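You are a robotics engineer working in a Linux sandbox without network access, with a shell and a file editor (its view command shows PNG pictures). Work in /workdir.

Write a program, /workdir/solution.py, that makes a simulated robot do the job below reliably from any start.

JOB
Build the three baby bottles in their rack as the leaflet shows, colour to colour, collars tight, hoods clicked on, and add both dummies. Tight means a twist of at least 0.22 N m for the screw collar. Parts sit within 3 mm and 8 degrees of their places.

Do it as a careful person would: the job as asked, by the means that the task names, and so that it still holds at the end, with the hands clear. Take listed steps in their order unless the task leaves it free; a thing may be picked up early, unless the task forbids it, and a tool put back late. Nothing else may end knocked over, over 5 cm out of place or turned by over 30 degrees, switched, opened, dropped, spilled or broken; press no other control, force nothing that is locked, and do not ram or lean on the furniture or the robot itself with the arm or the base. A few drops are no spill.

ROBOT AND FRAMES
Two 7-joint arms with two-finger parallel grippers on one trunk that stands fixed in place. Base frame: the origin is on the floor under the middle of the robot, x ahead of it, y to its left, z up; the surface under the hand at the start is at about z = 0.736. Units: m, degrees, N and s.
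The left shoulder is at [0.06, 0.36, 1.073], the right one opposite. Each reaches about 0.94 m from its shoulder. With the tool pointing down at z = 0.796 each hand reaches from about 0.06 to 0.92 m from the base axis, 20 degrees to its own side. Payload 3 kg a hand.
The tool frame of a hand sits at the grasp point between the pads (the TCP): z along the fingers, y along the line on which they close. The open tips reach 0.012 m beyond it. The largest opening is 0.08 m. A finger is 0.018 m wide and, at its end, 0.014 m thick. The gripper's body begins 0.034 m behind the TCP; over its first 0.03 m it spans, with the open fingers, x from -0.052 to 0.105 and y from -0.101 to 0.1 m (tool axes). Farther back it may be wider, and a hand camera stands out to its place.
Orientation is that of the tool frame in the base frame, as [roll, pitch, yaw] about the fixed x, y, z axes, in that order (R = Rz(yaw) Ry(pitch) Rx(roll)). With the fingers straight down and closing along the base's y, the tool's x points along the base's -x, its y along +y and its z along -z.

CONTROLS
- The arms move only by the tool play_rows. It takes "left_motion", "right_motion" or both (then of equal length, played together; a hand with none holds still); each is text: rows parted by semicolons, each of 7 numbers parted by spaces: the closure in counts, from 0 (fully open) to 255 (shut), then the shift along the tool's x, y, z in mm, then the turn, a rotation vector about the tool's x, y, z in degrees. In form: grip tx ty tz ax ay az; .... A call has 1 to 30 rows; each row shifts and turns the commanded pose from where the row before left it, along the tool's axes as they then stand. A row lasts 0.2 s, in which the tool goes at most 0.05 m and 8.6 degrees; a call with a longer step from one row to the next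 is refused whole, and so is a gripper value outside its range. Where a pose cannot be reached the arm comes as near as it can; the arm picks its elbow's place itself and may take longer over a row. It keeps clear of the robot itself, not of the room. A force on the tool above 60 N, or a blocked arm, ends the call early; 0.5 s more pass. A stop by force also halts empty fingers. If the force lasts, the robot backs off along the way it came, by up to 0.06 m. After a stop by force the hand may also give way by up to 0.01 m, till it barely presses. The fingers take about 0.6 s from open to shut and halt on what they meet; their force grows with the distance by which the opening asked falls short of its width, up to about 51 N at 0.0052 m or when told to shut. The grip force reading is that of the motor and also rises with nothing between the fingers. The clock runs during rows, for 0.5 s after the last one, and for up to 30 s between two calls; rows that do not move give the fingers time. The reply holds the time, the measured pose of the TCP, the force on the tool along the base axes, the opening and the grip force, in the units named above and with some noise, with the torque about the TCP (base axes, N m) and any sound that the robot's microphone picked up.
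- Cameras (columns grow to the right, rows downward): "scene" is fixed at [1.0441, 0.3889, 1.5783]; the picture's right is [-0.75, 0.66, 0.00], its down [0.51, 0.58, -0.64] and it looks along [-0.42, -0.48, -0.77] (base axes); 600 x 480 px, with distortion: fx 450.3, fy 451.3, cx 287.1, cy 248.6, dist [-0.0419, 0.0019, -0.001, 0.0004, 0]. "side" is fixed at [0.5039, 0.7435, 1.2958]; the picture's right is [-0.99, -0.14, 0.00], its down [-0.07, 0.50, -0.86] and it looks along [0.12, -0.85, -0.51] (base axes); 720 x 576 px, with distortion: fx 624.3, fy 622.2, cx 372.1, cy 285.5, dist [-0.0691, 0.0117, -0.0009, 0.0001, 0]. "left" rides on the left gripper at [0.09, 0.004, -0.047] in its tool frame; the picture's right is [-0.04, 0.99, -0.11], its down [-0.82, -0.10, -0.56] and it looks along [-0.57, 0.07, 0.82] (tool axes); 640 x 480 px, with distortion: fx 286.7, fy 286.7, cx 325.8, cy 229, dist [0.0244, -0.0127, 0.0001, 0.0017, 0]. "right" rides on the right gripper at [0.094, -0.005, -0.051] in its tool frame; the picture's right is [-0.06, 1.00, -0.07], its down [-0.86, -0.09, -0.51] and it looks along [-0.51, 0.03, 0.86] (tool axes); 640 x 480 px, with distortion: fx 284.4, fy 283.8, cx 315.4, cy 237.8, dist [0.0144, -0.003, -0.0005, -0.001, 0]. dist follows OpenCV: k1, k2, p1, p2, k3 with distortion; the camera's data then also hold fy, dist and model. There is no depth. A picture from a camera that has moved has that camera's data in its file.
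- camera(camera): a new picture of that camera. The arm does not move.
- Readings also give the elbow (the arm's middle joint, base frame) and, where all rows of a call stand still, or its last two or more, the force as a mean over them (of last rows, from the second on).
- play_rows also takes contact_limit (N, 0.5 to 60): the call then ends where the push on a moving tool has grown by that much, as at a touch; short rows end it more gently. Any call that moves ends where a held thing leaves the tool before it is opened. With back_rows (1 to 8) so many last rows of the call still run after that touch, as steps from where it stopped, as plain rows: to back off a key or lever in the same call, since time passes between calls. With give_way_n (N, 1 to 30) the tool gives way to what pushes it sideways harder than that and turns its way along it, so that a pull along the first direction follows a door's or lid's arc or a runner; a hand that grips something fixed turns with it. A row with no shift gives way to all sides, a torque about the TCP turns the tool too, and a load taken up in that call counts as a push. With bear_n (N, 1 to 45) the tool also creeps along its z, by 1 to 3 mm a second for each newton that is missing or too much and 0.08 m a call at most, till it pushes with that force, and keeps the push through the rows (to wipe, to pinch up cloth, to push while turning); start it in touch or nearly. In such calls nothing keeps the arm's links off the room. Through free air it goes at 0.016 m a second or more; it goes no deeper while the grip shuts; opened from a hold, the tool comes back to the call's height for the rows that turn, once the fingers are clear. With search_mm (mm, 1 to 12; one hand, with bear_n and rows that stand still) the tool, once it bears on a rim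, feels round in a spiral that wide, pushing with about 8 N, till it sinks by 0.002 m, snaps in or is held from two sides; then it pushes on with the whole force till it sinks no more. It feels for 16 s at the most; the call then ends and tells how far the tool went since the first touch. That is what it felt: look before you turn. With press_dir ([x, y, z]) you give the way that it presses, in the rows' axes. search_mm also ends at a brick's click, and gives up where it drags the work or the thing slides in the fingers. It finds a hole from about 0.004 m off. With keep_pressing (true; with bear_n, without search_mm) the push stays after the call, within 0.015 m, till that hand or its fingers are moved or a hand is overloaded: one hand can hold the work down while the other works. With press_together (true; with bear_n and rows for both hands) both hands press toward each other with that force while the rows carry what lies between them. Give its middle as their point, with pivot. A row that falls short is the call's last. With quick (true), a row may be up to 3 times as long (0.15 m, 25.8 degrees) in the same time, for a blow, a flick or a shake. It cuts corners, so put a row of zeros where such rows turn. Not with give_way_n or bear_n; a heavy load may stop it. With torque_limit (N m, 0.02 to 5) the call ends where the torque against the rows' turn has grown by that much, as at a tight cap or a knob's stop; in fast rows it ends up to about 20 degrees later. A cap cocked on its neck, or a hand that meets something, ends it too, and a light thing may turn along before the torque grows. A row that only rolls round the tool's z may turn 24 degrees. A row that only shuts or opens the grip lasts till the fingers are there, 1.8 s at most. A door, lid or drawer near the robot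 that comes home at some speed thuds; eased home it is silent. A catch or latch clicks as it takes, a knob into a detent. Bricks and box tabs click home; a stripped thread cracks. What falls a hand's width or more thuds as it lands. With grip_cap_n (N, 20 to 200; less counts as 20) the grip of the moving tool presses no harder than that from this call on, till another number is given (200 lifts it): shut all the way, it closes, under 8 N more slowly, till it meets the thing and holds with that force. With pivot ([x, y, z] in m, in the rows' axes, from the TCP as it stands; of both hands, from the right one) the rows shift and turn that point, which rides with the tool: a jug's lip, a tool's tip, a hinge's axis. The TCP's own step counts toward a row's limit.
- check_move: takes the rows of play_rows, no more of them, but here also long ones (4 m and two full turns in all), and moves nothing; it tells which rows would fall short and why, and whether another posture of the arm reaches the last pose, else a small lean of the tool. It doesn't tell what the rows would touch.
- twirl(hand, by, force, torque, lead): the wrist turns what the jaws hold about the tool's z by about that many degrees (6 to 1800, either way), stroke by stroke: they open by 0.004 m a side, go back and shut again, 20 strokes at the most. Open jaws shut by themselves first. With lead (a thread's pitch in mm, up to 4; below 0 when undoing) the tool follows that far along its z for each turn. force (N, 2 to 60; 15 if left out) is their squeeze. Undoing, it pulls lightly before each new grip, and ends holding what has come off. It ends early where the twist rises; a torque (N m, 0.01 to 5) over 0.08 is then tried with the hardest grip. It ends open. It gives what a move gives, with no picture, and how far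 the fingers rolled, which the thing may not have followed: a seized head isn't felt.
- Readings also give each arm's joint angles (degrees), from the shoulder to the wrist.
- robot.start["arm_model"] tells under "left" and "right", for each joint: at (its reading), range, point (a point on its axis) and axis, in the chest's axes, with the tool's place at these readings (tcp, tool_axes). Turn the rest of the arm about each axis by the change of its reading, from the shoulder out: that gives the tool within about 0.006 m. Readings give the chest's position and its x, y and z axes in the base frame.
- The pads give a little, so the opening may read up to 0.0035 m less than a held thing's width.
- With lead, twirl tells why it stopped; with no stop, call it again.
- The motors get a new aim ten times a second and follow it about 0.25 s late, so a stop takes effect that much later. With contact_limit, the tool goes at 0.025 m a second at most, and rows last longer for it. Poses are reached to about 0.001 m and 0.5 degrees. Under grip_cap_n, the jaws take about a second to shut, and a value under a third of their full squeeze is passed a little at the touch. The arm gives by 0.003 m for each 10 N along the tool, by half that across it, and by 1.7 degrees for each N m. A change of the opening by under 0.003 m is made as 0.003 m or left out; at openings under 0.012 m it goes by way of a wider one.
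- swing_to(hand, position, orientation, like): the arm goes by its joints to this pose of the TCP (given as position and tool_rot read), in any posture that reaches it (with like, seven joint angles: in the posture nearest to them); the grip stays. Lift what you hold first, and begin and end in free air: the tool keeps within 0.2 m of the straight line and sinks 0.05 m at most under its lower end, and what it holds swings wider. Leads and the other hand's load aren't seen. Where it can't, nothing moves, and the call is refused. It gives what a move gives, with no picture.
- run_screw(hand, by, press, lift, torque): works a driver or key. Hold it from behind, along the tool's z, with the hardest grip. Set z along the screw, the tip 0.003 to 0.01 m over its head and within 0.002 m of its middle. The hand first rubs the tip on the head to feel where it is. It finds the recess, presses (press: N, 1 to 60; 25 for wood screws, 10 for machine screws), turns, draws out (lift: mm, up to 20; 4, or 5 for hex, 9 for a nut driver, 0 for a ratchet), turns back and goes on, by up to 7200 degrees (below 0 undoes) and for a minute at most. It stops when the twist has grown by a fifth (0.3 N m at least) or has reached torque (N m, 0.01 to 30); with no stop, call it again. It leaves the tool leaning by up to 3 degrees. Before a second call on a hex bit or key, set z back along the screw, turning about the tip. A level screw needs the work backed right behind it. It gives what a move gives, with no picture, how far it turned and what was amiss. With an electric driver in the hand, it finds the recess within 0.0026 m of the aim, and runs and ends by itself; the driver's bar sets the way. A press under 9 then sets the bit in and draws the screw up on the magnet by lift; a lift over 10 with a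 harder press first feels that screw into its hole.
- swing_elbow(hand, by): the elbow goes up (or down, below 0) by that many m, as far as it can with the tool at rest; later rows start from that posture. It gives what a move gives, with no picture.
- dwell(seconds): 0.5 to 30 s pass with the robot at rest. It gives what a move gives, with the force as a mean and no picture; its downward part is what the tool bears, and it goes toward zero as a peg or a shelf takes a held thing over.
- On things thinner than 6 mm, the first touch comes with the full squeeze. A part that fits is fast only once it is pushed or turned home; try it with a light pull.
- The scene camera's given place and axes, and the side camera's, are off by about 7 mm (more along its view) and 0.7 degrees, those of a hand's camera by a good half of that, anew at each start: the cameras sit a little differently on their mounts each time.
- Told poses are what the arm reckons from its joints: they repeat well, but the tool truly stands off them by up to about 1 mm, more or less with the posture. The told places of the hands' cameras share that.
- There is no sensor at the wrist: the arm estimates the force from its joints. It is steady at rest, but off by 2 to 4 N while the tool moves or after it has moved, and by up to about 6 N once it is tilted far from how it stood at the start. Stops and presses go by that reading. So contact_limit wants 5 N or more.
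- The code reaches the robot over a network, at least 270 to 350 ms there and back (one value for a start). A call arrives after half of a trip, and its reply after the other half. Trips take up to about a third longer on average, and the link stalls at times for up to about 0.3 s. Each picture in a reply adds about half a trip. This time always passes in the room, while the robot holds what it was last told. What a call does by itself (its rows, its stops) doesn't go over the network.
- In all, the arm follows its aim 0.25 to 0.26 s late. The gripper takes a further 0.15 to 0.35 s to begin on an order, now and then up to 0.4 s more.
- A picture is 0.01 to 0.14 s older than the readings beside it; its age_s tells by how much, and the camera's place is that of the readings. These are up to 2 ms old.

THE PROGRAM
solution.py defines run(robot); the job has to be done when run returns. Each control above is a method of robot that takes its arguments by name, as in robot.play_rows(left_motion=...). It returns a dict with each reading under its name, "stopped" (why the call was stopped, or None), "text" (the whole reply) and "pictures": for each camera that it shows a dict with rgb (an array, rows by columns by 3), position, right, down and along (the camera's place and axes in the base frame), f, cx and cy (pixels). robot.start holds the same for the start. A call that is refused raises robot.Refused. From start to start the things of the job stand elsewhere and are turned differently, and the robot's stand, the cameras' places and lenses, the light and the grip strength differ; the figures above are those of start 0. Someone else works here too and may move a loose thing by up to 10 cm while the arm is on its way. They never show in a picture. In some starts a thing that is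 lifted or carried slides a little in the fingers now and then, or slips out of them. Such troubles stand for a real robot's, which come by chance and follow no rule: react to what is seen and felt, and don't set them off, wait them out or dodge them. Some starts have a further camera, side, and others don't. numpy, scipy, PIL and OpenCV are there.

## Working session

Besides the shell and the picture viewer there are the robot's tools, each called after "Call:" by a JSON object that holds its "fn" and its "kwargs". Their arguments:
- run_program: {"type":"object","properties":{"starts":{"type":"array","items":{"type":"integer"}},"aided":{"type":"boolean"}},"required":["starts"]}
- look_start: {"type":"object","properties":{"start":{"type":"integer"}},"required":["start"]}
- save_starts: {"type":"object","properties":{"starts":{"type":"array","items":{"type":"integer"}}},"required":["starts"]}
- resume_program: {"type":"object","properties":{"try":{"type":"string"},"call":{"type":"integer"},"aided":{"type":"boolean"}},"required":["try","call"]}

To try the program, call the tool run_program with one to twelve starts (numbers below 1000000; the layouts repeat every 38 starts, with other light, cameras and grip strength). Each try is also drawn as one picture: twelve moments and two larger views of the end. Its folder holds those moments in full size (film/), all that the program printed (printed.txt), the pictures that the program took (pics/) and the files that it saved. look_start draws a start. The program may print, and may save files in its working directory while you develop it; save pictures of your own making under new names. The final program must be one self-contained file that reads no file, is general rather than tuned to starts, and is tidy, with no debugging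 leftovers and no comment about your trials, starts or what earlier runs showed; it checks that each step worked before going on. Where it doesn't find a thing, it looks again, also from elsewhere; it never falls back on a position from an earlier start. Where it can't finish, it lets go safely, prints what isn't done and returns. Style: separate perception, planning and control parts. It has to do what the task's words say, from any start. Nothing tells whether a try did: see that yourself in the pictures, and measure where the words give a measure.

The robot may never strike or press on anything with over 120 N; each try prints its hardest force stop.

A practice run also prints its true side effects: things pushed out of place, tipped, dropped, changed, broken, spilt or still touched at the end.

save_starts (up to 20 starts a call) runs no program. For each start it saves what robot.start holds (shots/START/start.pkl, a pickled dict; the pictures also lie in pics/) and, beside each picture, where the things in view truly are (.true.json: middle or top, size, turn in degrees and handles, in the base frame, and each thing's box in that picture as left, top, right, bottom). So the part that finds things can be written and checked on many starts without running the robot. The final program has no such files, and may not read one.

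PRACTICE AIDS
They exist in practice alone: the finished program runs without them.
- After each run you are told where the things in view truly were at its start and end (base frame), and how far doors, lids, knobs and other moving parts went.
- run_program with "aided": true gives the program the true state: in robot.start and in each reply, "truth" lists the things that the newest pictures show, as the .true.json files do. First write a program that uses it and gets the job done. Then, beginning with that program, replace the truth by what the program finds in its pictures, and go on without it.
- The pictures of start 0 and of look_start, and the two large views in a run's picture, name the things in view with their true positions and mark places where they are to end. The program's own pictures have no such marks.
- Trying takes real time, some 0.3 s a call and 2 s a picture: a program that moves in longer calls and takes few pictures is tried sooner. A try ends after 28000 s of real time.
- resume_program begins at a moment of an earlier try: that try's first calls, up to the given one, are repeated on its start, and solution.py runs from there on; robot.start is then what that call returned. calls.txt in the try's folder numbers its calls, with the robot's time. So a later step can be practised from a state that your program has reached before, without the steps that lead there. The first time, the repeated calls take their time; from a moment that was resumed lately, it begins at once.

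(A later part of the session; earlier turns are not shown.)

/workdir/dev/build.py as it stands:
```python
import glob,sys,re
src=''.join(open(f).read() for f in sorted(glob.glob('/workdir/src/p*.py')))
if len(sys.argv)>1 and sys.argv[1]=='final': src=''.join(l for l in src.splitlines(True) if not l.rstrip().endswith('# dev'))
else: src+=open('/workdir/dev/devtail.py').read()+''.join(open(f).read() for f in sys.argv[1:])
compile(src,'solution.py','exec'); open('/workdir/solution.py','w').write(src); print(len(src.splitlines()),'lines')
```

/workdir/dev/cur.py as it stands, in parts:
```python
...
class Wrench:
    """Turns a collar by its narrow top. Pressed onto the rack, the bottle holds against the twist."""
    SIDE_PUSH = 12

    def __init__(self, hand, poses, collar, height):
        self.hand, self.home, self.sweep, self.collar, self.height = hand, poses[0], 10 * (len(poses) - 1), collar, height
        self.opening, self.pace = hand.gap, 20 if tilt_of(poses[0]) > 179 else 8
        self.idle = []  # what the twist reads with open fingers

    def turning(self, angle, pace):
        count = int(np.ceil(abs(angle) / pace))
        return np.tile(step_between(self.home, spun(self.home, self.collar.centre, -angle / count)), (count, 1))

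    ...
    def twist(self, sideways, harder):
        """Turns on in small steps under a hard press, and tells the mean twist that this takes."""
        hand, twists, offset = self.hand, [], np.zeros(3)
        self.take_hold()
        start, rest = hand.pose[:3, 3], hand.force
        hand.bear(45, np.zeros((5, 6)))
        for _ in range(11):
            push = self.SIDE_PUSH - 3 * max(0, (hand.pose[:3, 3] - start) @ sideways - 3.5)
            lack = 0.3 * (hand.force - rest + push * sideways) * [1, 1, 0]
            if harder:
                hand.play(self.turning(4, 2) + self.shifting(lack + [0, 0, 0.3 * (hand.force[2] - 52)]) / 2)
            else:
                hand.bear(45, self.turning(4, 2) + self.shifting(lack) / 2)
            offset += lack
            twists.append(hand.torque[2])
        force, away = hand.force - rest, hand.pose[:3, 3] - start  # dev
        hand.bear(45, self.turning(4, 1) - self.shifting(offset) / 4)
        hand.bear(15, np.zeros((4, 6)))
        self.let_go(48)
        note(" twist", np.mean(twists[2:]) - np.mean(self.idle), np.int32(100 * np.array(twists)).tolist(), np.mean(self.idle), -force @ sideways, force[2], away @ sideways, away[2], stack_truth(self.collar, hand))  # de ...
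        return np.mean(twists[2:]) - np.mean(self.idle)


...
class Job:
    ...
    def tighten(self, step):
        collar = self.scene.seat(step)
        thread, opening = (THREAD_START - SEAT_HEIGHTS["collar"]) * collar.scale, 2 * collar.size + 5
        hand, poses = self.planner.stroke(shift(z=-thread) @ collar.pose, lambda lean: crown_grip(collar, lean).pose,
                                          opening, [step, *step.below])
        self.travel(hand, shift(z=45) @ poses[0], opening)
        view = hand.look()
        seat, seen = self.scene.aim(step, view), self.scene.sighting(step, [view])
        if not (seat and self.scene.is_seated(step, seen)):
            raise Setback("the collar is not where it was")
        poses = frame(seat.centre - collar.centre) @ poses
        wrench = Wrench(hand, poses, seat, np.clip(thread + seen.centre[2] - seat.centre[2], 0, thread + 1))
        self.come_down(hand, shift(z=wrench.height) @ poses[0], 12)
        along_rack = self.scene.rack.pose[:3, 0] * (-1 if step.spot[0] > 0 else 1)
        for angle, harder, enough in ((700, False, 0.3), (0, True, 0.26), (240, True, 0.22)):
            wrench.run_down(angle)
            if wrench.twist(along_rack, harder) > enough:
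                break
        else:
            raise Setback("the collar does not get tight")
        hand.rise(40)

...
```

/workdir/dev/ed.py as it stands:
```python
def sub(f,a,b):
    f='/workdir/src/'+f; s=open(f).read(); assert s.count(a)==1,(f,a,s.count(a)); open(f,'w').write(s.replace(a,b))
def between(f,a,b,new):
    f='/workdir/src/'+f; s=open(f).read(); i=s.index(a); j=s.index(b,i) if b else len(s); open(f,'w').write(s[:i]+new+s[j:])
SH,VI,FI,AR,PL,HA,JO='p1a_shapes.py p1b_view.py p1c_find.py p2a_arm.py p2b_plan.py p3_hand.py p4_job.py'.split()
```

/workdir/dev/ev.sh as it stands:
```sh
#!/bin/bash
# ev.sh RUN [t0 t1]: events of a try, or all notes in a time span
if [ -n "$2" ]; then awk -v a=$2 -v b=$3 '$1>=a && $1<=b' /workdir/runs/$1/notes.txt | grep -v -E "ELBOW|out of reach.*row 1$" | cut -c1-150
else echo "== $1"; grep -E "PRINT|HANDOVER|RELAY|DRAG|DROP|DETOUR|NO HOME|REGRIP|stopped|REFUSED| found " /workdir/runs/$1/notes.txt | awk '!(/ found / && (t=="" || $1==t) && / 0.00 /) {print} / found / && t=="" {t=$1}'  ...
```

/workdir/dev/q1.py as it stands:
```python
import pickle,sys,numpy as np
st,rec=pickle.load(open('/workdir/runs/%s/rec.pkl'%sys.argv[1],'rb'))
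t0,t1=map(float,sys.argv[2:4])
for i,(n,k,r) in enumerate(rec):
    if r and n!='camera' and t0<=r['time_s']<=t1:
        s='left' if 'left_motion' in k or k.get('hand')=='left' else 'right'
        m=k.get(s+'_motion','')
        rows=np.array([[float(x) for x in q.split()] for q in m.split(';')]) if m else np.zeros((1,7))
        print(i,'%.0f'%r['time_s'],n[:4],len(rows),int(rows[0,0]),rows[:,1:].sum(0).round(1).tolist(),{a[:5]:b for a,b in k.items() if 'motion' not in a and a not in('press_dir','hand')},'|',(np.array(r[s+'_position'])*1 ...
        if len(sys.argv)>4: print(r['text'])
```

```bash
cd /workdir/dev; export OMP_NUM_THREADS=1 OPENBLAS_NUM_THREADS=1; ./ev.sh 036_start120 1075 1135; ./ev.sh 036_start123 985 1005; python3 q1.py 036_start123 985 1002 | cut -c1-200
```

```text
1078  grip 40.0 42.5 [1.1 -1.9 0.5]
1083  held blue hood [0.0 -0.2 -0.4] [-0.0 -0.0] 0.55 true[-0.6 -0.2 0.4] t0
1083  rack [-0.8 0.5 -0.0 -0.2] 0.58 
1083  aim collar [-1.0 -0.7 -0.2] 0.55 0.60 true[-1.0 -0.2 0.5] t0
1087  held blue hood [-0.0 -0.0 -0.1] [-0.0 -0.0] 0.55 true[-1.7 -0.1 0.0] t0
1087  rack [-0.2 -0.0 -0.1 -0.1] 0.61 
1087  aim collar [-1.1 -0.8 -0.2] 0.54 0.56 true[-1.0 -0.0 0.5] t0
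1096  down [0.5 0.0 1.8] [0.9 -3.7 1.2] 41.6 
1097  clings -1.05 8.00 0.16 true[-2.5 -9.0 -0.1] t23
1100  rack [-0.1 -0.0 -0.1 -0.0] 0.54 
1100  sight blue hood [9.4 -4.4 1.9] 23.7 0.56 true[0.6 0.4 -0.5] t23
1100  covers blue hood 0.75 0.02
1100 PRINT Setback with the hood at the blue ring: the part does not sit right.
1116  rack [0.4 -0.7 -0.6 -0.0] 0.51 
1116  track dummy [0.3 -0.1 0.0] 0.00 0.69
1116  track dummy [-0.6 -1.1 -0.5] 0.00 0.63
1116  sight blue hood [9.4 -4.4 1.2] 23.8 0.55 true[-0.0 0.1 0.9] t23
1116  covers blue hood 0.68 0.03
1116  sight yellow collar [0.5 0.7 0.4] 0.88 0.56 
1116  covers yellow collar 0.59 0.23
1116 the hood at the blue ring right 9.66 lean 10
1125  track blue hood [-0.1 0.3 0.3] 23.5 0.57
1134  grip 41.6 42.5 [1.3 -2.3 2.4]
 987  held green hood [-0.1 0.7 -1.1] [-0.0 -0.0] 0.50 true[-0.9 0.6 0.3] t0
 987  rack [-0.6 -0.1 -0.5 -0.0] 0.63 
 987  aim collar [-1.3 -0.3 0.1] 0.49 0.51 true[0.1 0.6 -0.1] t0
 991  held green hood [-0.0 0.1 -0.1] [-0.0 0.0] 0.49 true[-1.4 0.6 0.3] t0
 991  rack [-0.1 -0.2 -0.1 -0.0] 0.65 
 991  aim collar [-1.5 -0.3 0.1] 0.47 0.49 true[0.2 0.3 -0.2] t0
 996    >> stopped in row 16 (right hand): the force on the tool changed by as much as was asked; the commanded heard: snap
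 996  down [-0.4 -0.3 1.6] [-1.7 1.3 -0.5] 41.3 heard: snap
 998  clings -0.11 8.00 0.40 true[-0.3 0.2 0.2] t0
1000  rack [-0.1 -0.1 -0.1 0.0] 0.64 
1000  sight green hood [0.2 -0.3 1.2] 0.86 0.48 true[0.6 1.2 0.1] t0
1000  covers green hood 0.67 0.04
500 987 play 8 255 [-140.0, 85.2, -105.6, 0.9, -0.1, 9.9] {} | [618.8, 48.7, 947.0] [-1.7, -0.3, -0.9] [0.28, -0.2, -0.08] 39.4 18.6 
502 990 play 3 255 [-1.2, -0.9, 22.8, 0.0, 0.3, 0.0] {} | [622.5, 50.1, 924.1] [-1.6, 0.1, -1.7] [0.09, -0.18, 0.13] 39.4 18.3 
503 991 play 1 255 [0.1, 1.3, -0.3, 0.0, 0.4, -0.0] {} | [620.7, 50.7, 924.4] [-1.1, -1.6, -1.7] [0.22, -0.19, -0.05] 39.4 18.6 
504 992 play 1 255 [-0.5, -0.5, 0.0, -0.1, -0.4, 0.0] {} | [621.6, 51.1, 924.0] [-1.7, -1.3, -1.8] [0.16, -0.16, 0.01] 39.4 18.5 
506 997 play 16 255 [4.2, 0.1, 46.2, 0.3, -0.1, -0.0] {'conta': 7} | [620.9, 50.7, 880.7] [-1.7, 1.3, -0.5] [-0.07, -0.13, -0.01] 41.3 21.4 stopped in row 16 (right hand): the forc
507 998 play 1 69 [0.0, 0.0, 0.0, 0.0, 0.0, 0.0] {} | [620.9, 50.7, 880.6] [-1.6, 1.4, -0.9] [-0.06, -0.14, -0.01] 58.3 0.1 
509 1001 play 4 69 [-4.4, 0.1, -49.8, 0.0, 0.0, 0.0] {} | [620.6, 51.0, 930.7] [-1.5, -1.3, 0.3] [0.39, -0.21, 0.01] 58.3 0.0 
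```

```bash
cd /workdir/dev; cat > e44.py <<'EOF'
from ed import *
sub(HA,'''    SIDE_PUSH = 12
''','''    SIDE_PUSH = 12
    RELAXED = 0.75  # what is left of the twist once the hand stands still to read it
''')
sub(HA,"        return np.mean(twists[2:]) - np.mean(self.idle)","        return (np.mean(twists[2:]) - np.mean(self.idle)) / self.RELAXED")
sub(JO,"((700, False, 0.3), (0, True, 0.26), (240, True, 0.22))","((700, False, 0.38), (0, True, 0.32), (240, True, 0.22))")
EOF
python3 e44.py; python3 build.py
```

```text
2150 lines
```

Call:
{"fn": "run_program", "kwargs": {"starts": [130,131,132,133,134,135,136,137,138,139], "aided": true}}

```text
start 130: the program ran to its end; ended at 1169 s after 567 calls; force stops 0; side effects: none; picture: runs/038_start130/film.png
truly, at the start (base frame, m): bottle rack middle [0.561, 0.145, 0.749], turned 30.0 degrees; baby bottle middle [0.519, 0.342, 0.785], turned -117.0 degrees; air vent middle [0.371, 0.032, 0.762], turned 96.0 degrees; bottle teat middle [0.686, 0.574, 0.75], turned 107.0 degrees; baby bottle middle [0.435, 0.297, 0.785], turned 51.0 degrees; air vent middle [0.555, -0.213, 0.762], turned -48.0 degrees; bottle teat middle [0.407, 0.405, 0.75], turned 167.0 degrees; baby bottle middle [0.55, 0.45, 0.785], turned 173.0 degrees; air vent middle [0.382, -0.023, 0.762], turned -90.0 degrees; bottle teat middle [0.352, 0.238, 0.75], turned -36.0 degrees; baby dummy middle [0.746, -0.139, 0.752], turned -68.0 degrees; baby dummy middle [0.539, -0.093, 0.752], turned -164.0 degrees; screw collar middle [0.433, -0.195, 0.743], turned -28.0 degrees; bottle hood middle [0.407, -0.298, 0.751], turned 143.0 degrees; screw collar middle [0.513, -0.347, 0.743], turned -108.0 degrees; bottle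 hood middle [0.378, -0.112, 0.751], turned 105.0 degrees
truly, at the end (base frame, m): bottle rack middle [0.562, 0.146, 0.749], turned 30.0 degrees; baby bottle middle [0.471, 0.118, 0.792], turned -8.0 degrees; air vent middle [0.551, 0.165, 0.831], turned -55.0 degrees; bottle teat middle [0.471, 0.119, 0.869], turned -158.0 degrees; baby bottle middle [0.551, 0.165, 0.792], turned -148.0 degrees; air vent middle [0.632, 0.211, 0.831], turned 12.0 degrees; bottle teat middle [0.633, 0.21, 0.869], turned -60.0 degrees; baby bottle middle [0.632, 0.211, 0.792], turned -28.0 degrees; air vent middle [0.471, 0.119, 0.831], turned 74.0 degrees; bottle teat middle [0.551, 0.165, 0.869], turned 131.0 degrees; baby dummy middle [0.539, 0.093, 0.763], turned -8.0 degrees; baby dummy middle [0.62, 0.14, 0.763], turned 176.0 degrees; screw collar middle [0.471, 0.118, 0.847], turned -54.0 degrees; bottle hood middle [0.471, 0.118, 0.874], turned -177.0 degrees; screw collar middle [0.551, 0.165, 0.847], turned -85.0 degrees; bottle hood middle [0.551, 0.165, 0.874], turned 165.0 degrees
All three bottles are built and both dummies are in.
setbacks 1 twists 0.25 0.34 0.32 0.42

start 131: the program ran to its end; ended at 1044 s after 543 calls; force stops 0; side effects: none; picture: runs/038_start131/film.png
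truly, at the start (base frame, m): bottle rack middle [0.595, 0.178, 0.758], turned -116.0 degrees; baby bottle middle [0.778, 0.251, 0.791], turned -41.0 degrees; air vent middle [0.499, -0.184, 0.77], turned 133.0 degrees; bottle teat middle [0.737, 0.06, 0.759], turned -6.0 degrees; baby bottle middle [0.476, 0.327, 0.791], turned 54.0 degrees; air vent middle [0.801, -0.093, 0.77], turned -41.0 degrees; bottle teat middle [0.517, 0.227, 0.759], turned -134.0 degrees; baby bottle middle [0.538, 0.459, 0.791], turned -76.0 degrees; air vent middle [0.749, 0.109, 0.77], turned -14.0 degrees; bottle teat middle [0.74, 0.536, 0.759], turned -150.0 degrees; baby dummy middle [0.58, -0.034, 0.761], turned 15.0 degrees; baby dummy middle [0.469, -0.277, 0.761], turned -125.0 degrees; screw collar middle [0.334, -0.182, 0.753], turned 92.0 degrees; bottle hood middle [0.789, 0.648, 0.76], turned -70.0 degrees; screw collar middle [0.441, 0.152, 0.753], turned 24.0 degrees; bottle hood middle [0.472, -0.022, 0.76], turned 152.0 degrees
truly, at the end (base frame, m): bottle rack middle [0.597, 0.178, 0.758], turned -116.0 degrees; baby bottle middle [0.653, 0.246, 0.798], turned 128.0 degrees; air vent middle [0.576, 0.093, 0.833], turned -28.0 degrees; bottle teat middle [0.616, 0.169, 0.868], turned 146.0 degrees; baby bottle middle [0.615, 0.169, 0.798], turned -159.0 degrees; air vent middle [0.615, 0.169, 0.833], turned -173.0 degrees; baby bottle middle [0.576, 0.093, 0.798], turned 65.0 degrees; air vent middle [0.653, 0.245, 0.833], turned 111.0 degrees; bottle teat middle [0.653, 0.245, 0.868], turned -21.0 degrees; baby dummy middle [0.588, 0.23, 0.771], turned 35.0 degrees; baby dummy middle [0.551, 0.154, 0.771], turned 86.0 degrees; screw collar middle [0.653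, 0.246, 0.848], turned 109.0 degrees; bottle hood middle [0.653, 0.246, 0.872], turned -101.0 degrees; screw collar middle [0.615, 0.169, 0.848], turned -32.0 degrees; bottle hood middle [0.615, 0.169, 0.872], turned 103.0 degrees; screw collar middle [0.576, 0.093, 0.848], turned 86.0 degrees
All three bottles are built and both dummies are in.
setbacks 0 twists 0.54 0.42 0.36

start 132: the program ran to its end; ended at 1109 s after 573 calls; force stops 0; side effects: none; picture: runs/038_start132/film.png
truly, at the start (base frame, m): bottle rack middle [0.574, -0.017, 0.767], turned 156.0 degrees; baby bottle middle [0.636, 0.28, 0.802], turned 20.0 degrees; air vent middle [0.53, -0.256, 0.78], turned 174.0 degrees; bottle teat middle [0.761, 0.113, 0.768], turned -142.0 degrees; baby bottle middle [0.645, -0.177, 0.802], turned -81.0 degrees; air vent middle [0.691, -0.612, 0.78], turned 157.0 degrees; bottle teat middle [0.736, 0.298, 0.768], turned -27.0 degrees; baby bottle middle [0.488, 0.229, 0.802], turned 11.0 degrees; air vent middle [0.528, -0.497, 0.78], turned 74.0 degrees; bottle teat middle [0.616, 0.148, 0.768], turned 83.0 degrees; baby dummy middle [0.41, -0.485, 0.771], turned -125.0 degrees; baby dummy middle [0.439, -0.324, 0.771], turned -154.0 degrees; screw collar middle [0.845, -0.414, 0.762], turned 176.0 degrees; bottle hood middle [0.518, -0.374, 0.769], turned -111.0 degrees; screw collar middle [0.591, -0.433, 0.762], turned -154.0 degrees; bottle hood middle [0.446, -0.224, 0.769], turned 63.0 degrees
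truly, at the end (base frame, m): bottle rack middle [0.574, -0.016, 0.767], turned 156.0 degrees; baby bottle middle [0.648, -0.07, 0.809], turned -170.0 degrees; bottle teat middle [0.485, 0.001, 0.884], turned 86.0 degrees; baby bottle middle [0.566, -0.035, 0.809], turned 156.0 degrees; air vent middle [0.566, -0.035, 0.847], turned 110.0 degrees; bottle teat middle [0.566, -0.034, 0.884], turned -169.0 degrees; baby bottle middle [0.485, 0.001, 0.809], turned -131.0 degrees; air vent middle [0.485, 0.001, 0.847], turned 6.0 degrees; bottle teat middle [0.648, -0.071, 0.884], turned -108.0 degrees; baby dummy middle [0.547, 0.032, 0.781], turned -54.0 degrees; baby dummy middle [0.629, -0.004, 0.781], turned -174.0 degrees; screw collar middle [0.648, -0.07, 0.862], turned 51.0 degrees; bottle hood middle [0.648, -0.07, 0.888], turned -60.0 degrees; screw collar middle [0.566, -0.035, 0.862], turned 178.0 degrees; bottle hood middle [0.566, -0.035, 0.888], turned 83.0 degrees; screw collar middle [0.485, 0.001, 0.862], turned -86.0 degrees
All three bottles are built and both dummies are in.
setbacks 0 twists 0.22 0.34 0.32 0.34

start 133: the program ran to its end; ended at 1115 s after 552 calls; force stops 0; side effects: none; picture: runs/038_start133/film.png
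truly, at the start (base frame, m): bottle rack middle [0.642, -0.108, 0.756], turned -98.0 degrees; baby bottle middle [0.509, 0.085, 0.793], turned -171.0 degrees; air vent middle [0.71, -0.55, 0.769], turned 34.0 degrees; bottle teat middle [0.446, -0.007, 0.757], turned 66.0 degrees; baby bottle middle [0.763, 0.139, 0.793], turned 142.0 degrees; air vent middle [0.768, -0.398, 0.769], turned 33.0 degrees; bottle teat middle [0.64, 0.288, 0.757], turned 51.0 degrees; baby bottle middle [0.777, 0.257, 0.793], turned 93.0 degrees; air vent middle [0.755, -0.201, 0.769], turned -61.0 degrees; bottle teat middle [0.622, 0.139, 0.757], turned 37.0 degrees; baby dummy middle [0.802, -0.485, 0.76], turned -134.0 degrees; baby dummy middle [0.506, -0.628, 0.76], turned 76.0 degrees; screw collar middle [0.766, -0.272, 0.75], turned -89.0 degrees; bottle hood middle [0.436, -0.491, 0.758], turned -54.0 degrees; screw collar middle [0.518, -0.471, 0.75], turned 86.0 degrees; bottle hood middle [0.483, -0.266, 0.758], turned -172.0 degrees
truly, at the end (base frame, m): bottle rack middle [0.645, -0.108, 0.756], turned -99.0 degrees; baby bottle middle [0.682, -0.016, 0.801], turned 106.0 degrees; air vent middle [0.681, -0.016, 0.841], turned 5.0 degrees; bottle teat middle [0.667, -0.111, 0.881], turned -56.0 degrees; baby bottle middle [0.668, -0.111, 0.801], turned 6.0 degrees; air vent middle [0.653, -0.206, 0.841], turned -90.0 degrees; bottle teat middle [0.653, -0.206, 0.881], turned 94.0 degrees; baby bottle middle [0.653, -0.206, 0.801], turned 144.0 degrees; air vent middle [0.667, -0.111, 0.841], turned 87.0 degrees; bottle teat middle [0.681, -0.016, 0.881], turned -48.0 degrees; baby dummy middle [0.618, -0.055, 0.77], turned -154.0 degrees; baby dummy middle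 [0.602, -0.15, 0.77], turned -74.0 degrees; screw collar middle [0.682, -0.016, 0.858], turned -49.0 degrees; bottle hood middle [0.682, -0.016, 0.885], turned 26.0 degrees; screw collar middle [0.668, -0.111, 0.858], turned 117.0 degrees; bottle hood middle [0.668, -0.111, 0.885], turned -135.0 degrees
All three bottles are built and both dummies are in.
setbacks 1 twists 0.63 0.63 0.59

start 134: the program ran to its end; ended at 1296 s after 647 calls; force stops 0; side effects: none; picture: runs/038_start134/film.png
truly, at the start (base frame, m): bottle rack middle [0.793, 0.134, 0.754], turned 103.0 degrees; baby bottle middle [0.585, 0.225, 0.791], turned 18.0 degrees; air vent middle [0.68, -0.202, 0.767], turned -72.0 degrees; bottle teat middle [0.559, 0.086, 0.755], turned -101.0 degrees; baby bottle middle [0.655, 0.087, 0.791], turned -167.0 degrees; air vent middle [0.951, -0.257, 0.767], turned 72.0 degrees; bottle teat middle [0.693, 0.315, 0.755], turned 80.0 degrees; baby bottle middle [0.69, 0.512, 0.791], turned -68.0 degrees; air vent middle [0.873, -0.04, 0.767], turned -114.0 degrees; bottle teat middle [0.494, 0.42, 0.755], turned -161.0 degrees; baby dummy middle [0.793, -0.437, 0.758], turned -166.0 degrees; baby dummy middle [0.917, -0.373, 0.758], turned -4.0 degrees; screw collar middle [0.651, -0.065, 0.748], turned 13.0 degrees; bottle hood middle [0.749, -0.192, 0.756], turned -153.0 degrees; screw collar middle [0.641, -0.275, 0.748], turned 96.0 degrees; bottle hood middle [0.726, -0.069, 0.756], turned 98.0 degrees
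truly, at the end (base frame, m): bottle rack middle [0.756, 0.148, 0.754], turned 103.0 degrees; baby bottle middle [0.757, 0.053, 0.798], turned -136.0 degrees; air vent middle [0.757, 0.053, 0.837], turned 122.0 degrees; bottle teat middle [0.757, 0.053, 0.876], turned 65.0 degrees; baby bottle middle [0.735, 0.144, 0.798], turned 84.0 degrees; air vent middle [0.714, 0.236, 0.837], turned -72.0 degrees; baby bottle middle [0.714, 0.235, 0.798], turned 113.0 degrees; air vent middle [0.735, 0.144, 0.837], turned 162.0 degrees; bottle teat middle [0.735, 0.143, 0.876], turned 26.0 degrees; baby dummy middle [0.78, 0.203, 0.768], turned -11.0 degrees; baby dummy middle [0.801, 0.111, 0.768], turned 118.0 degrees; screw collar middle [0.757, 0.053, 0.854], turned -76.0 degrees; bottle hood middle [0.757, 0.053, 0.881], turned -135.0 degrees; screw collar middle [0.735, 0.144, 0.854], turned -81.0 degrees; bottle hood middle [0.735, 0.144, 0.881], turned 128.0 degrees; screw collar middle [0.714, 0.235, 0.854], turned 1.0 degrees
All three bottles are built and both dummies are in.
setbacks 1 twists 0.18 0.36 0.32 0.25 0.32

start 135: the program ran to its end; ended at 1445 s after 802 calls; force stops 0; side effects: none; picture: runs/038_start135/film.png
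truly, at the start (base frame, m): bottle rack middle [0.688, 0.07, 0.754], turned -68.0 degrees; baby bottle middle [0.773, 0.34, 0.788], turned 44.0 degrees; air vent middle [0.797, 0.071, 0.766], turned 25.0 degrees; bottle teat middle [0.453, 0.277, 0.755], turned 128.0 degrees; baby bottle middle [0.593, 0.267, 0.788], turned -81.0 degrees; air vent middle [0.526, -0.059, 0.766], turned 94.0 degrees; bottle teat middle [0.736, 0.509, 0.755], turned -53.0 degrees; baby bottle middle [0.554, 0.542, 0.788], turned -2.0 degrees; air vent middle [0.601, -0.067, 0.766], turned -111.0 degrees; bottle teat middle [0.539, 0.402, 0.755], turned -138.0 degrees; baby dummy middle [0.691, -0.31, 0.758], turned -29.0 degrees; baby dummy middle [0.613, -0.261, 0.758], turned 11.0 degrees; screw collar middle [0.628, -0.146, 0.749], turned 109.0 degrees; bottle hood middle [0.863, -0.047, 0.756], turned 140.0 degrees; screw collar middle [0.786, 0.15, 0.749], turned -32.0 degrees; bottle hood middle [0.541, 0.18, 0.756], turned -76.0 degrees
truly, at the end (base frame, m): bottle rack middle [0.692, 0.071, 0.754], turned -68.0 degrees; baby bottle middle [0.679, 0.159, 0.795], turned 175.0 degrees; air vent middle [0.744, -0.001, 0.831], turned -155.0 degrees; bottle teat middle [0.713, 0.079, 0.866], turned -125.0 degrees; baby bottle middle [0.712, 0.079, 0.795], turned 49.0 degrees; air vent middle [0.712, 0.079, 0.831], turned -105.0 degrees; bottle teat middle [0.744, -0.001, 0.866], turned -140.0 degrees; baby bottle middle [0.744, -0.001, 0.795], turned 50.0 degrees; air vent middle [0.679, 0.158, 0.831], turned 69.0 degrees; bottle teat middle [0.679, 0.159, 0.866], turned -33.0 degrees; baby dummy middle [0.68, 0.019, 0.767], turned -58.0 degrees; baby dummy middle [0.647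, 0.099, 0.767], turned -88.0 degrees; screw collar middle [0.679, 0.159, 0.846], turned 77.0 degrees; bottle hood middle [0.679, 0.159, 0.87], turned -26.0 degrees; screw collar middle [0.712, 0.079, 0.846], turned 22.0 degrees; bottle hood middle [0.712, 0.079, 0.87], turned -103.0 degrees
All three bottles are built and both dummies are in.
setbacks 2 twists 0.30 0.30 0.22 0.39

start 136: the program ran to its end; ended at 1033 s after 551 calls; force stops 0; side effects: none; picture: runs/038_start136/film.png
truly, at the start (base frame, m): bottle rack middle [0.467, 0.202, 0.764], turned -3.0 degrees; baby bottle middle [0.571, 0.369, 0.799], turned -80.0 degrees; air vent middle [0.363, 0.032, 0.776], turned -23.0 degrees; bottle teat middle [0.487, 0.376, 0.764], turned -162.0 degrees; baby bottle middle [0.736, 0.59, 0.799], turned -5.0 degrees; air vent middle [0.729, -0.062, 0.776], turned 35.0 degrees; bottle teat middle [0.554, -0.078, 0.764], turned -39.0 degrees; baby bottle middle [0.425, 0.419, 0.799], turned -135.0 degrees; air vent middle [0.604, -0.254, 0.776], turned 19.0 degrees; bottle teat middle [0.851, -0.139, 0.764], turned 26.0 degrees; baby dummy middle [0.482, -0.252, 0.767], turned 165.0 degrees; baby dummy middle [0.543, -0.181, 0.767], turned 84.0 degrees; screw collar middle [0.706, 0.088, 0.758], turned -135.0 degrees; bottle hood middle [0.61, 0.498, 0.766], turned 101.0 degrees; screw collar middle [0.402, -0.135, 0.758], turned 88.0 degrees; bottle hood middle [0.461, -0.061, 0.766], turned -48.0 degrees
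truly, at the end (base frame, m): bottle rack middle [0.468, 0.203, 0.764], turned -4.0 degrees; baby bottle middle [0.38, 0.231, 0.806], turned -16.0 degrees; air vent middle [0.562, 0.219, 0.844], turned 17.0 degrees; bottle teat middle [0.562, 0.219, 0.882], turned -175.0 degrees; baby bottle middle [0.47, 0.225, 0.806], turned 5.0 degrees; air vent middle [0.379, 0.23, 0.844], turned 113.0 degrees; bottle teat middle [0.379, 0.23, 0.882], turned 66.0 degrees; baby bottle middle [0.561, 0.219, 0.806], turned -96.0 degrees; air vent middle [0.47, 0.226, 0.844], turned 121.0 degrees; bottle teat middle [0.47, 0.226, 0.882], turned 94.0 degrees; baby dummy middle [0.512, 0.167, 0.777], turned 65.0 degrees; baby dummy middle [0.421, 0.173, 0.777], turned -16.0 degrees; screw collar middle [0.38, 0.231, 0.86], turned 171.0 degrees; bottle hood middle [0.38, 0.231, 0.886], turned 91.0 degrees; screw collar middle [0.47, 0.225, 0.86], turned 72.0 degrees; bottle hood middle [0.47, 0.225, 0.886], turned -38.0 degrees
All three bottles are built and both dummies are in.
setbacks 0 twists 0.34 0.38 0.30

start 137: the program ran to its end; ended at 1114 s after 592 calls; force stops 0; side effects: none; picture: runs/038_start137/film.png
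truly, at the start (base frame, m): bottle rack middle [0.632, 0.07, 0.763], turned -79.0 degrees; baby bottle middle [0.451, 0.128, 0.798], turned -172.0 degrees; air vent middle [0.609, -0.206, 0.775], turned -91.0 degrees; bottle teat middle [0.493, 0.461, 0.764], turned -118.0 degrees; baby bottle middle [0.492, 0.345, 0.798], turned 13.0 degrees; air vent middle [0.511, -0.364, 0.775], turned 5.0 degrees; bottle teat middle [0.493, -0.141, 0.764], turned -8.0 degrees; baby bottle middle [0.754, 0.165, 0.798], turned 4.0 degrees; air vent middle [0.793, -0.299, 0.775], turned -100.0 degrees; bottle teat middle [0.743, 0.316, 0.764], turned 109.0 degrees; baby dummy middle [0.78, -0.09, 0.766], turned 81.0 degrees; baby dummy middle [0.718, -0.46, 0.766], turned 141.0 degrees; screw collar middle [0.881, -0.27, 0.757], turned 42.0 degrees; bottle hood middle [0.579, -0.388, 0.765], turned 38.0 degrees; screw collar middle [0.602, -0.294, 0.757], turned 79.0 degrees; bottle hood middle [0.484, -0.057, 0.765], turned -22.0 degrees
truly, at the end (base frame, m): bottle rack middle [0.637, 0.07, 0.763], turned -80.0 degrees; baby bottle middle [0.642, 0.162, 0.805], turned -149.0 degrees; air vent middle [0.642, 0.162, 0.842], turned -43.0 degrees; bottle teat middle [0.674, -0.015, 0.88], turned -161.0 degrees; baby bottle middle [0.658, 0.074, 0.805], turned -1.0 degrees; air vent middle [0.674, -0.015, 0.842], turned 81.0 degrees; bottle teat middle [0.642, 0.163, 0.88], turned -7.0 degrees; baby bottle middle [0.674, -0.015, 0.805], turned 12.0 degrees; air vent middle [0.657, 0.074, 0.842], turned -44.0 degrees; bottle teat middle [0.657, 0.074, 0.88], turned 115.0 degrees; baby dummy middle [0.597, 0.109, 0.776], turned -38.0 degrees; baby dummy middle [0.612,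 0.02, 0.776], turned 131.0 degrees; screw collar middle [0.642, 0.162, 0.858], turned 1.0 degrees; bottle hood middle [0.642, 0.162, 0.884], turned 79.0 degrees; screw collar middle [0.658, 0.074, 0.858], turned 35.0 degrees; bottle hood middle [0.658, 0.074, 0.884], turned -22.0 degrees
All three bottles are built and both dummies are in.
setbacks 1 twists 0.28 0.31 0.21 0.34 0.24 0.26

start 138: the program ran to its end; ended at 1121 s after 568 calls; force stops 0; side effects: none; picture: runs/038_start138/film.png
truly, at the start (base frame, m): bottle rack middle [0.583, 0.262, 0.767], turned 21.0 degrees; baby bottle middle [0.778, 0.555, 0.803], turned 57.0 degrees; air vent middle [0.82, 0.2, 0.78], turned 95.0 degrees; bottle teat middle [0.68, 0.436, 0.768], turned -7.0 degrees; baby bottle middle [0.657, 0.621, 0.803], turned 153.0 degrees; air vent middle [0.503, -0.018, 0.78], turned 124.0 degrees; bottle teat middle [0.777, 0.296, 0.768], turned 158.0 degrees; baby bottle middle [0.446, 0.481, 0.803], turned -152.0 degrees; air vent middle [0.697, -0.234, 0.78], turned 29.0 degrees; bottle teat middle [0.539, -0.138, 0.768], turned 162.0 degrees; baby dummy middle [0.711, -0.073, 0.771], turned 49.0 degrees; baby dummy middle [0.864, -0.275, 0.771], turned -118.0 degrees; screw collar middle [0.79, 0.467, 0.762], turned -46.0 degrees; bottle hood middle [0.872, -0.091, 0.769], turned -26.0 degrees; screw collar middle [0.639, 0.107, 0.762], turned -70.0 degrees; bottle hood middle [0.601, -0.221, 0.769], turned -105.0 degrees
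truly, at the end (base frame, m): bottle rack middle [0.584, 0.262, 0.767], turned 21.0 degrees; baby bottle middle [0.491, 0.25, 0.81], turned 140.0 degrees; air vent middle [0.576, 0.283, 0.848], turned -92.0 degrees; bottle teat middle [0.491, 0.251, 0.886], turned 107.0 degrees; baby bottle middle [0.576, 0.283, 0.81], turned -75.0 degrees; air vent middle [0.491, 0.25, 0.848], turned -99.0 degrees; bottle teat middle [0.576, 0.283, 0.886], turned -19.0 degrees; baby bottle middle [0.663, 0.315, 0.81], turned -22.0 degrees; air vent middle [0.663, 0.314, 0.848], turned 40.0 degrees; bottle teat middle [0.663, 0.314, 0.886], turned -78.0 degrees; baby dummy middle [0.554, 0.215, 0.781], turned 119.0 degrees; baby dummy middle [0.64, 0.248, 0.781], turned -68.0 degrees; screw collar middle [0.491, 0.25, 0.864], turned -163.0 degrees; bottle hood middle [0.491, 0.25, 0.89], turned -37.0 degrees; screw collar middle [0.576, 0.283, 0.864], turned -117.0 degrees; bottle hood middle [0.576, 0.283, 0.89], turned 108.0 degrees
All three bottles are built and both dummies are in.
setbacks 1 twists 0.23 0.37 0.31 0.29

start 139: the program ran to its end; ended at 1043 s after 540 calls; force stops 0; side effects: none; picture: runs/038_start139/film.png
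truly, at the start (base frame, m): bottle rack middle [0.593, 0.279, 0.764], turned -171.0 degrees; baby bottle middle [0.454, 0.373, 0.798], turned -25.0 degrees; air vent middle [0.573, -0.028, 0.776], turned 36.0 degrees; bottle teat middle [0.52, 0.64, 0.765], turned 19.0 degrees; baby bottle middle [0.559, 0.573, 0.798], turned 110.0 degrees; air vent middle [0.81, 0.177, 0.776], turned -65.0 degrees; bottle teat middle [0.664, 0.514, 0.765], turned 174.0 degrees; baby bottle middle [0.795, 0.575, 0.798], turned -92.0 degrees; air vent middle [0.819, -0.242, 0.776], turned -54.0 degrees; bottle teat middle [0.541, 0.375, 0.765], turned 143.0 degrees; baby dummy middle [0.873, 0.095, 0.768], turned 94.0 degrees; baby dummy middle [0.757, -0.159, 0.768], turned 56.0 degrees; screw collar middle [0.589, -0.181, 0.759], turned 118.0 degrees; bottle hood middle [0.732, -0.089, 0.766], turned -37.0 degrees; screw collar middle [0.845, -0.31, 0.759], turned 172.0 degrees; bottle hood middle [0.66, -0.133, 0.766], turned 144.0 degrees
truly, at the end (base frame, m): bottle rack middle [0.594, 0.279, 0.764], turned -171.0 degrees; baby bottle middle [0.684, 0.272, 0.805], turned -167.0 degrees; air vent middle [0.598, 0.259, 0.842], turned -69.0 degrees; bottle teat middle [0.598, 0.259, 0.878], turned -159.0 degrees; baby bottle middle [0.598, 0.259, 0.805], turned -50.0 degrees; air vent middle [0.684, 0.272, 0.842], turned 163.0 degrees; bottle teat middle [0.683, 0.272, 0.878], turned 19.0 degrees; baby bottle middle [0.511, 0.245, 0.805], turned 110.0 degrees; air vent middle [0.511, 0.246, 0.842], turned -143.0 degrees; baby dummy middle [0.546, 0.304, 0.777], turned 24.0 degrees; baby dummy middle [0.632, 0.317, 0.777], turned 16.0 degrees; screw collar middle [0.684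, 0.272, 0.857], turned 129.0 degrees; bottle hood middle [0.684, 0.272, 0.882], turned 123.0 degrees; screw collar middle [0.598, 0.259, 0.857], turned 144.0 degrees; bottle hood middle [0.598, 0.259, 0.882], turned 173.0 degrees; screw collar middle [0.511, 0.245, 0.857], turned -163.0 degrees
All three bottles are built and both dummies are in.
setbacks 0 twists 0.34 0.37 0.42
```

```bash
cd /workdir/dev; for s in 130 133 134 135 137 138; do ./ev.sh 038_start$s; done; grep -c CLINGS ../runs/03[68]_*/notes.txt | grep -v ":0"; grep -c " run " ../runs/038_start135/notes.txt; ./ev.sh 038_start135 400 1445 | grep -E "^ *[0-9]+ (the|dummy) " | cut -c1-70
```

```text
== 038_start130
 108 found teat [406.4 404.2 750.3] 0.66 0.46 leans true[0.6 0.8 -0.3] t0
 983 ! hood yellow: the part is not where it was.
1003 found yellow hood [554.6 -301.0 751.2] 0.00 0.45 stands 
1169 PRINT All three bottles are built and both dummies are in.
== 038_start133
 186    >> stop 1 (left hand): the held thing left the tool
 189 ! bottle green: the part slipped out of the fingers.
1114 PRINT All three bottles are built and both dummies are in.
== 038_start134
1052 RELAY dummy right 52.9 0 [580.0 -85.4 759.1]
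1080    >> stop 4 (right hand): the held thing left the tool
1082 ! dummy 1: the part slipped out of the fingers.
1100 found dummy [812.8 -428.9 752.2] 59.6 0.62 lies true[-0.8 0.9 -1.2] t59
1100 RELAY dummy right 76.3 28 [580.0 -85.3 759.1]
1190 RELAY dummy right 105.2 52 [580.0 -85.4 759.1]
1296 PRINT All three bottles are built and both dummies are in.
== 038_start135
  91 RELAY hood right 41.9 28 [580.0 19.9 754.9]
 534 ! teat blue: the part does not go in.
 600    >> stop 4 (left hand): the held thing left the tool
 602 ! teat blue: the part slipped out of the fingers.
 619 found teat [705.6 434.2 745.4] 111.6 0.58 lies true[0.4 -0.2 1.6] t110
 710 HANDOVER teat left 16.1 -110 111.6
1444 PRINT All three bottles are built and both dummies are in.
== 038_start137
 101 found teat [742.7 315.2 765.4] 2.60 0.49 leans true[0.3 0.8 -1.4] t0
 735 ! collar yellow: the part is not where it was.
 754 found yellow collar [567.3 459.8 758.7] 0.00 0.64 stands 
1113 PRINT All three bottles are built and both dummies are in.
== 038_start138
 880 ! hood green: the part is not where it was.
 898 found green hood [533.0 -194.7 768.3] 0.00 0.65 stands true[-0.0 -0.3 0.7] t0
1120 PRINT All three bottles are built and both dummies are in.
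../runs/036_start120/notes.txt:1
../runs/036_start128/notes.txt:1
../runs/036_start71/notes.txt:1
../runs/038_start135/notes.txt:3
../runs/038_start139/notes.txt:1
9
 578 the teat at the blue ring left 0.02 lean 0
 619 the teat at the blue ring left 7.49 lean 5
 656 the teat at the green ring left 10.4 lean 10
 775 the teat at the yellow ring right 0.66 lean 0
 807 the collar at the blue ring left 3.12 lean 0
 931 the collar at the green ring left 16.2 lean -5
1047 the collar at the yellow ring right 35.7 lean 20
1197 the hood at the blue ring right 9.54 lean -5
1261 the hood at the green ring left 7.17 lean 5
1299 the hood at the yellow ring right 9.49 lean 0
1355 dummy 1 right 35.6 lean -5
1386 dummy 2 right 34.5 lean -5
```

```bash
cd /workdir/dev; ./ev.sh 038_start135 425 578 | grep -v " rack " | cut -c1-110; ./ev.sh 038_start135 656 712 | cut -c1-100
```

```text
 425  down [0.0 -0.6 14.8] [-1.0 -1.8 1.4] 17.4 
 426  held teat [-0.0 -0.0 -0.1] [-0.0 0.0] 0.45 true[-3.1 -0.5 4.4] t3
 426  aim vent [-0.4 0.8 0.0] 0.51 0.51 true[-0.4 -0.4 0.8] t0
 430  held teat [0.0 0.0 0.0] [-0.0 0.0] 0.44 true[-3.0 -0.3 4.1] t3
 430  aim vent [-0.6 0.8 0.1] 0.44 0.47 true[-0.2 -0.2 0.9] t0
 443  down [-0.4 -0.5 14.6] [-0.4 0.6 -0.5] 17.4 
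 444  held teat [-0.0 -0.0 -0.0] [-0.0 0.0] 0.43 true[-2.9 -0.5 4.1] t2
 444  aim vent [-0.9 0.9 0.1] 0.49 0.49 true[0.2 -0.5 0.8] t0
 447  held teat [0.0 0.0 0.1] [-0.0 0.0] 0.43 true[-2.9 -0.5 4.2] t3
 447  aim vent [-0.0 0.6 0.0] 0.27 0.29 true[-0.5 -0.1 0.9] t0
 460  down [-0.2 -0.3 15.6] [-1.8 -0.4 0.9] 17.4 
 461  held teat [-0.0 0.0 -0.0] [-0.0 0.0] 0.44 true[-3.1 -1.1 4.8] t3
 461  aim vent [-0.3 0.5 0.0] 0.50 0.50 true[0.3 -0.7 0.8] t0
 466  held teat [0.0 0.0 0.0] [-0.0 0.0] 0.43 true[-3.0 -0.6 4.0] t3
 466  aim vent [-0.4 0.5 0.0] 0.43 0.45 true[0.4 -0.8 0.8] t0
 480  down [-1.2 0.6 15.5] [-1.6 -0.2 -0.5] 17.4 
 481  held teat [-0.0 -0.0 -0.0] [-0.0 0.0] 0.44 true[-2.9 -1.2 5.0] t3
 481  aim vent [-0.7 0.9 0.1] 0.49 0.49 true[-0.0 -0.5 0.8] t0
 484  held teat [0.0 0.0 0.0] [-0.0 0.0] 0.42 true[-2.7 -1.1 4.9] t2
 484  aim vent [-0.7 0.8 0.1] 0.40 0.43 true[0.0 -0.3 0.8] t0
 499  down [-0.6 -0.5 16.6] [0.8 -1.2 1.0] 17.4 
 500  held teat [-0.0 -0.0 -0.0] [-0.0 0.0] 0.45 true[-2.9 -0.6 4.7] t2
 500  aim vent [-0.4 0.8 0.0] 0.48 0.48 true[-0.1 -0.4 0.8] t0
 504  held teat [0.0 0.1 -0.0] [-0.0 0.0] 0.41 true[-2.8 -1.3 4.2] t2
 504  aim vent [-0.7 0.8 0.1] 0.44 0.46 true[0.2 -0.5 0.8] t0
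 515  down [-0.2 -0.1 14.6] [-1.1 0.8 -0.6] 22.4 
 517  held teat [0.1 -0.1 0.8] [0.0 0.0] 0.48 true[-2.6 -0.8 3.8] t3
 517  aim vent [-0.9 0.9 0.1] 0.48 0.48 true[0.3 -0.5 0.6] t0
 521  held teat [0.0 0.0 0.1] [-0.0 0.0] 0.44 true[-3.0 -1.1 3.8] t3
 521  aim vent [-0.8 0.8 0.1] 0.40 0.41 true[0.3 -0.4 1.0] t0
 533  down [0.3 0.4 15.2] [-1.1 -1.8 0.8] 22.4 
 534 PRINT Setback with the teat at the blue ring: the part does not go in.
 542  held teat [-0.0 0.0 -0.1] [-0.0 0.0] 0.47 true[-3.1 -0.6 3.9] t2
 555  set down [0.0 -0.0 5.3] [0.0 -0.7 0.7]
 556  clings 5.02 7.00 0.29 true[-5.1 4.1 6.1] t0
 556  CLINGS
 562  clings 2.30 7.00 0.39 true[-4.3 2.0 6.2] t0
 565  track teat [3.6 -0.2 -0.7] 0.00 0.46
 578  track green collar [-0.1 -0.8 -0.4] 0.00 0.69
 578  track green hood [-0.3 -0.4 -0.7] 0.00 0.53
 578  track blue hood [-0.1 0.9 -2.6] 0.00 0.56
 578  sight vent [0.6 1.0 0.5] 1.00 0.51 true[-0.3 0.5 -0.3] t0
 578  covers vent 0.48 0.14
 578  sight vent [-0.1 0.8 0.4] 0.32 0.55 true[-0.2 1.0 -0.3] t0
 578  covers vent 0.51 0.19
 578  sight vent [0.8 -0.0 0.2] 0.68 0.46 true[0.2 0.1 -0.0] t0
 578  covers vent 0.37 0.18
 578 the teat at the blue ring left 0.02 lean 0
 656  rack [0.0 0.0 -0.0 0.0] 0.53 
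 656  sight teat [1.0 -0.0 1.8] 3.29 0.46 true[0.8 -2.2 -3.1] t0
 656  covers teat 0.52 0.02
 656 the teat at the green ring left 10.4 lean 10
 660  track teat [1.5 0.2 0.5] 0.00 0.57
 668  grip 19.0 24.4 [-0.7 -0.3 2.1]
 673  held teat [0.8 0.1 -2.7] [-7.9 0.3] 0.36 true[-0.1 -0.5 2.7] t0
 673  rack [-0.2 -0.2 -0.1 0.0] 0.50 
 673  aim vent [0.6 0.5 0.1] 0.41 0.41 true[0.6 0.2 0.6] t0
 677  held teat [0.0 -0.0 0.0] [0.0 0.0] 0.49 true[-0.6 -0.1 3.5] t8
 677  rack [-0.4 0.1 0.2 -0.0] 0.52 
 677  aim vent [0.3 0.4 0.0] 0.38 0.41 true[0.7 0.1 0.7] t0
 688  down [0.5 -0.5 13.2] [-0.9 -0.1 -2.3] 22.4 
 690  held teat [-0.0 -0.1 0.8] [0.0 0.0] 0.44 true[-0.9 -1.3 2.2] t4
 690  rack [-0.1 0.1 -0.0 -0.0] 0.50 
 690  aim vent [-0.6 0.7 -0.0] 0.45 0.45 true[0.1 -0.1 0.7] t0
 692  held teat [0.0 0.2 0.1] [-0.0 0.0] 0.44 true[-1.1 -1.1 2.6] t4
 692  rack [-0.1 0.0 -0.0 0.0] 0.53 
 692  aim vent [-0.7 0.7 -0.0] 0.38 0.38 true[0.1 -0.0 0.7] t0
 700  down [-0.1 -0.3 2.2] [-2.9 -1.5 5.2] 22.4 
 702  clings -8.33 8.00 0.37 true[-0.8 -9.6 1.6] t7
 702  CLINGS
 708  clings -0.16 8.00 0.29 true[-1.9 -0.9 0.1] t0
 710  rack [0.2 -0.1 -0.1 -0.0] 0.47 
 710  sight teat [-0.5 1.1 1.9] 0.90 0.38 true[1.4 -3.0 -3.2] t0
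 710  covers teat 0.42 0.05
 710 HANDOVER teat left 16.1 -110 111.6
```

```bash
cd /workdir; ls; ls dev | head -80; wc -l src/*; cat dev/build.py; cp -r src dev/src_038
```

```text
dev
pics
runs
shots
solution.py
src
start0
a1.py
a2.py
a3.py
a4.py
a5.py
a6.py
base0.py
build.py
cal.py
cal0.npy
cal2.py
col.py
cur.py
devtail.py
ds.py
e1.py
e2.py
e3.py
e30.py
e31.py
e32.py
e33.py
e4.py
e40.py
e41.py
e42.py
e43.py
e44.py
e5.py
e6.py
e7.py
e8.py
ed.py
ev.sh
fallen.py
h.py
h1.py
h2.py
h3.py
h4.py
h5.py
h6.py
h7.py
h8.py
h9.py
handm.py
k1.py
k10.py
k11.py
k12.py
k13.py
k14.py
k15.py
k2.py
k3.py
k4.py
k5.py
k6.py
k7.py
k8.py
k9.py
leaf.py
mkres.py
mont.py
ortho.py
prof.py
prof2.py
q1.py
q2.py
q3.py
s2.py
src_019
src_023
src_024
src_029
st.py
survey.py
t1.py
t2.py
t3.py
    80 src/p0_head.py
   226 src/p1a_shapes.py
   345 src/p1b_view.py
   368 src/p1c_find.py
    81 src/p2a_arm.py
   394 src/p2b_plan.py
   184 src/p3_hand.py
   399 src/p4_job.py
  2077 total
import glob,sys,re
src=''.join(open(f).read() for f in sorted(glob.glob('/workdir/src/p*.py')))
if len(sys.argv)>1 and sys.argv[1]=='final': src=''.join(l for l in src.splitlines(True) if not l.rstrip().endswith('# dev'))
else: src+=open('/workdir/dev/devtail.py').read()+''.join(open(f).read() for f in sys.argv[1:])
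compile(src,'solution.py','exec'); open('/workdir/solution.py','w').write(src); print(len(src.splitlines()),'lines')
```

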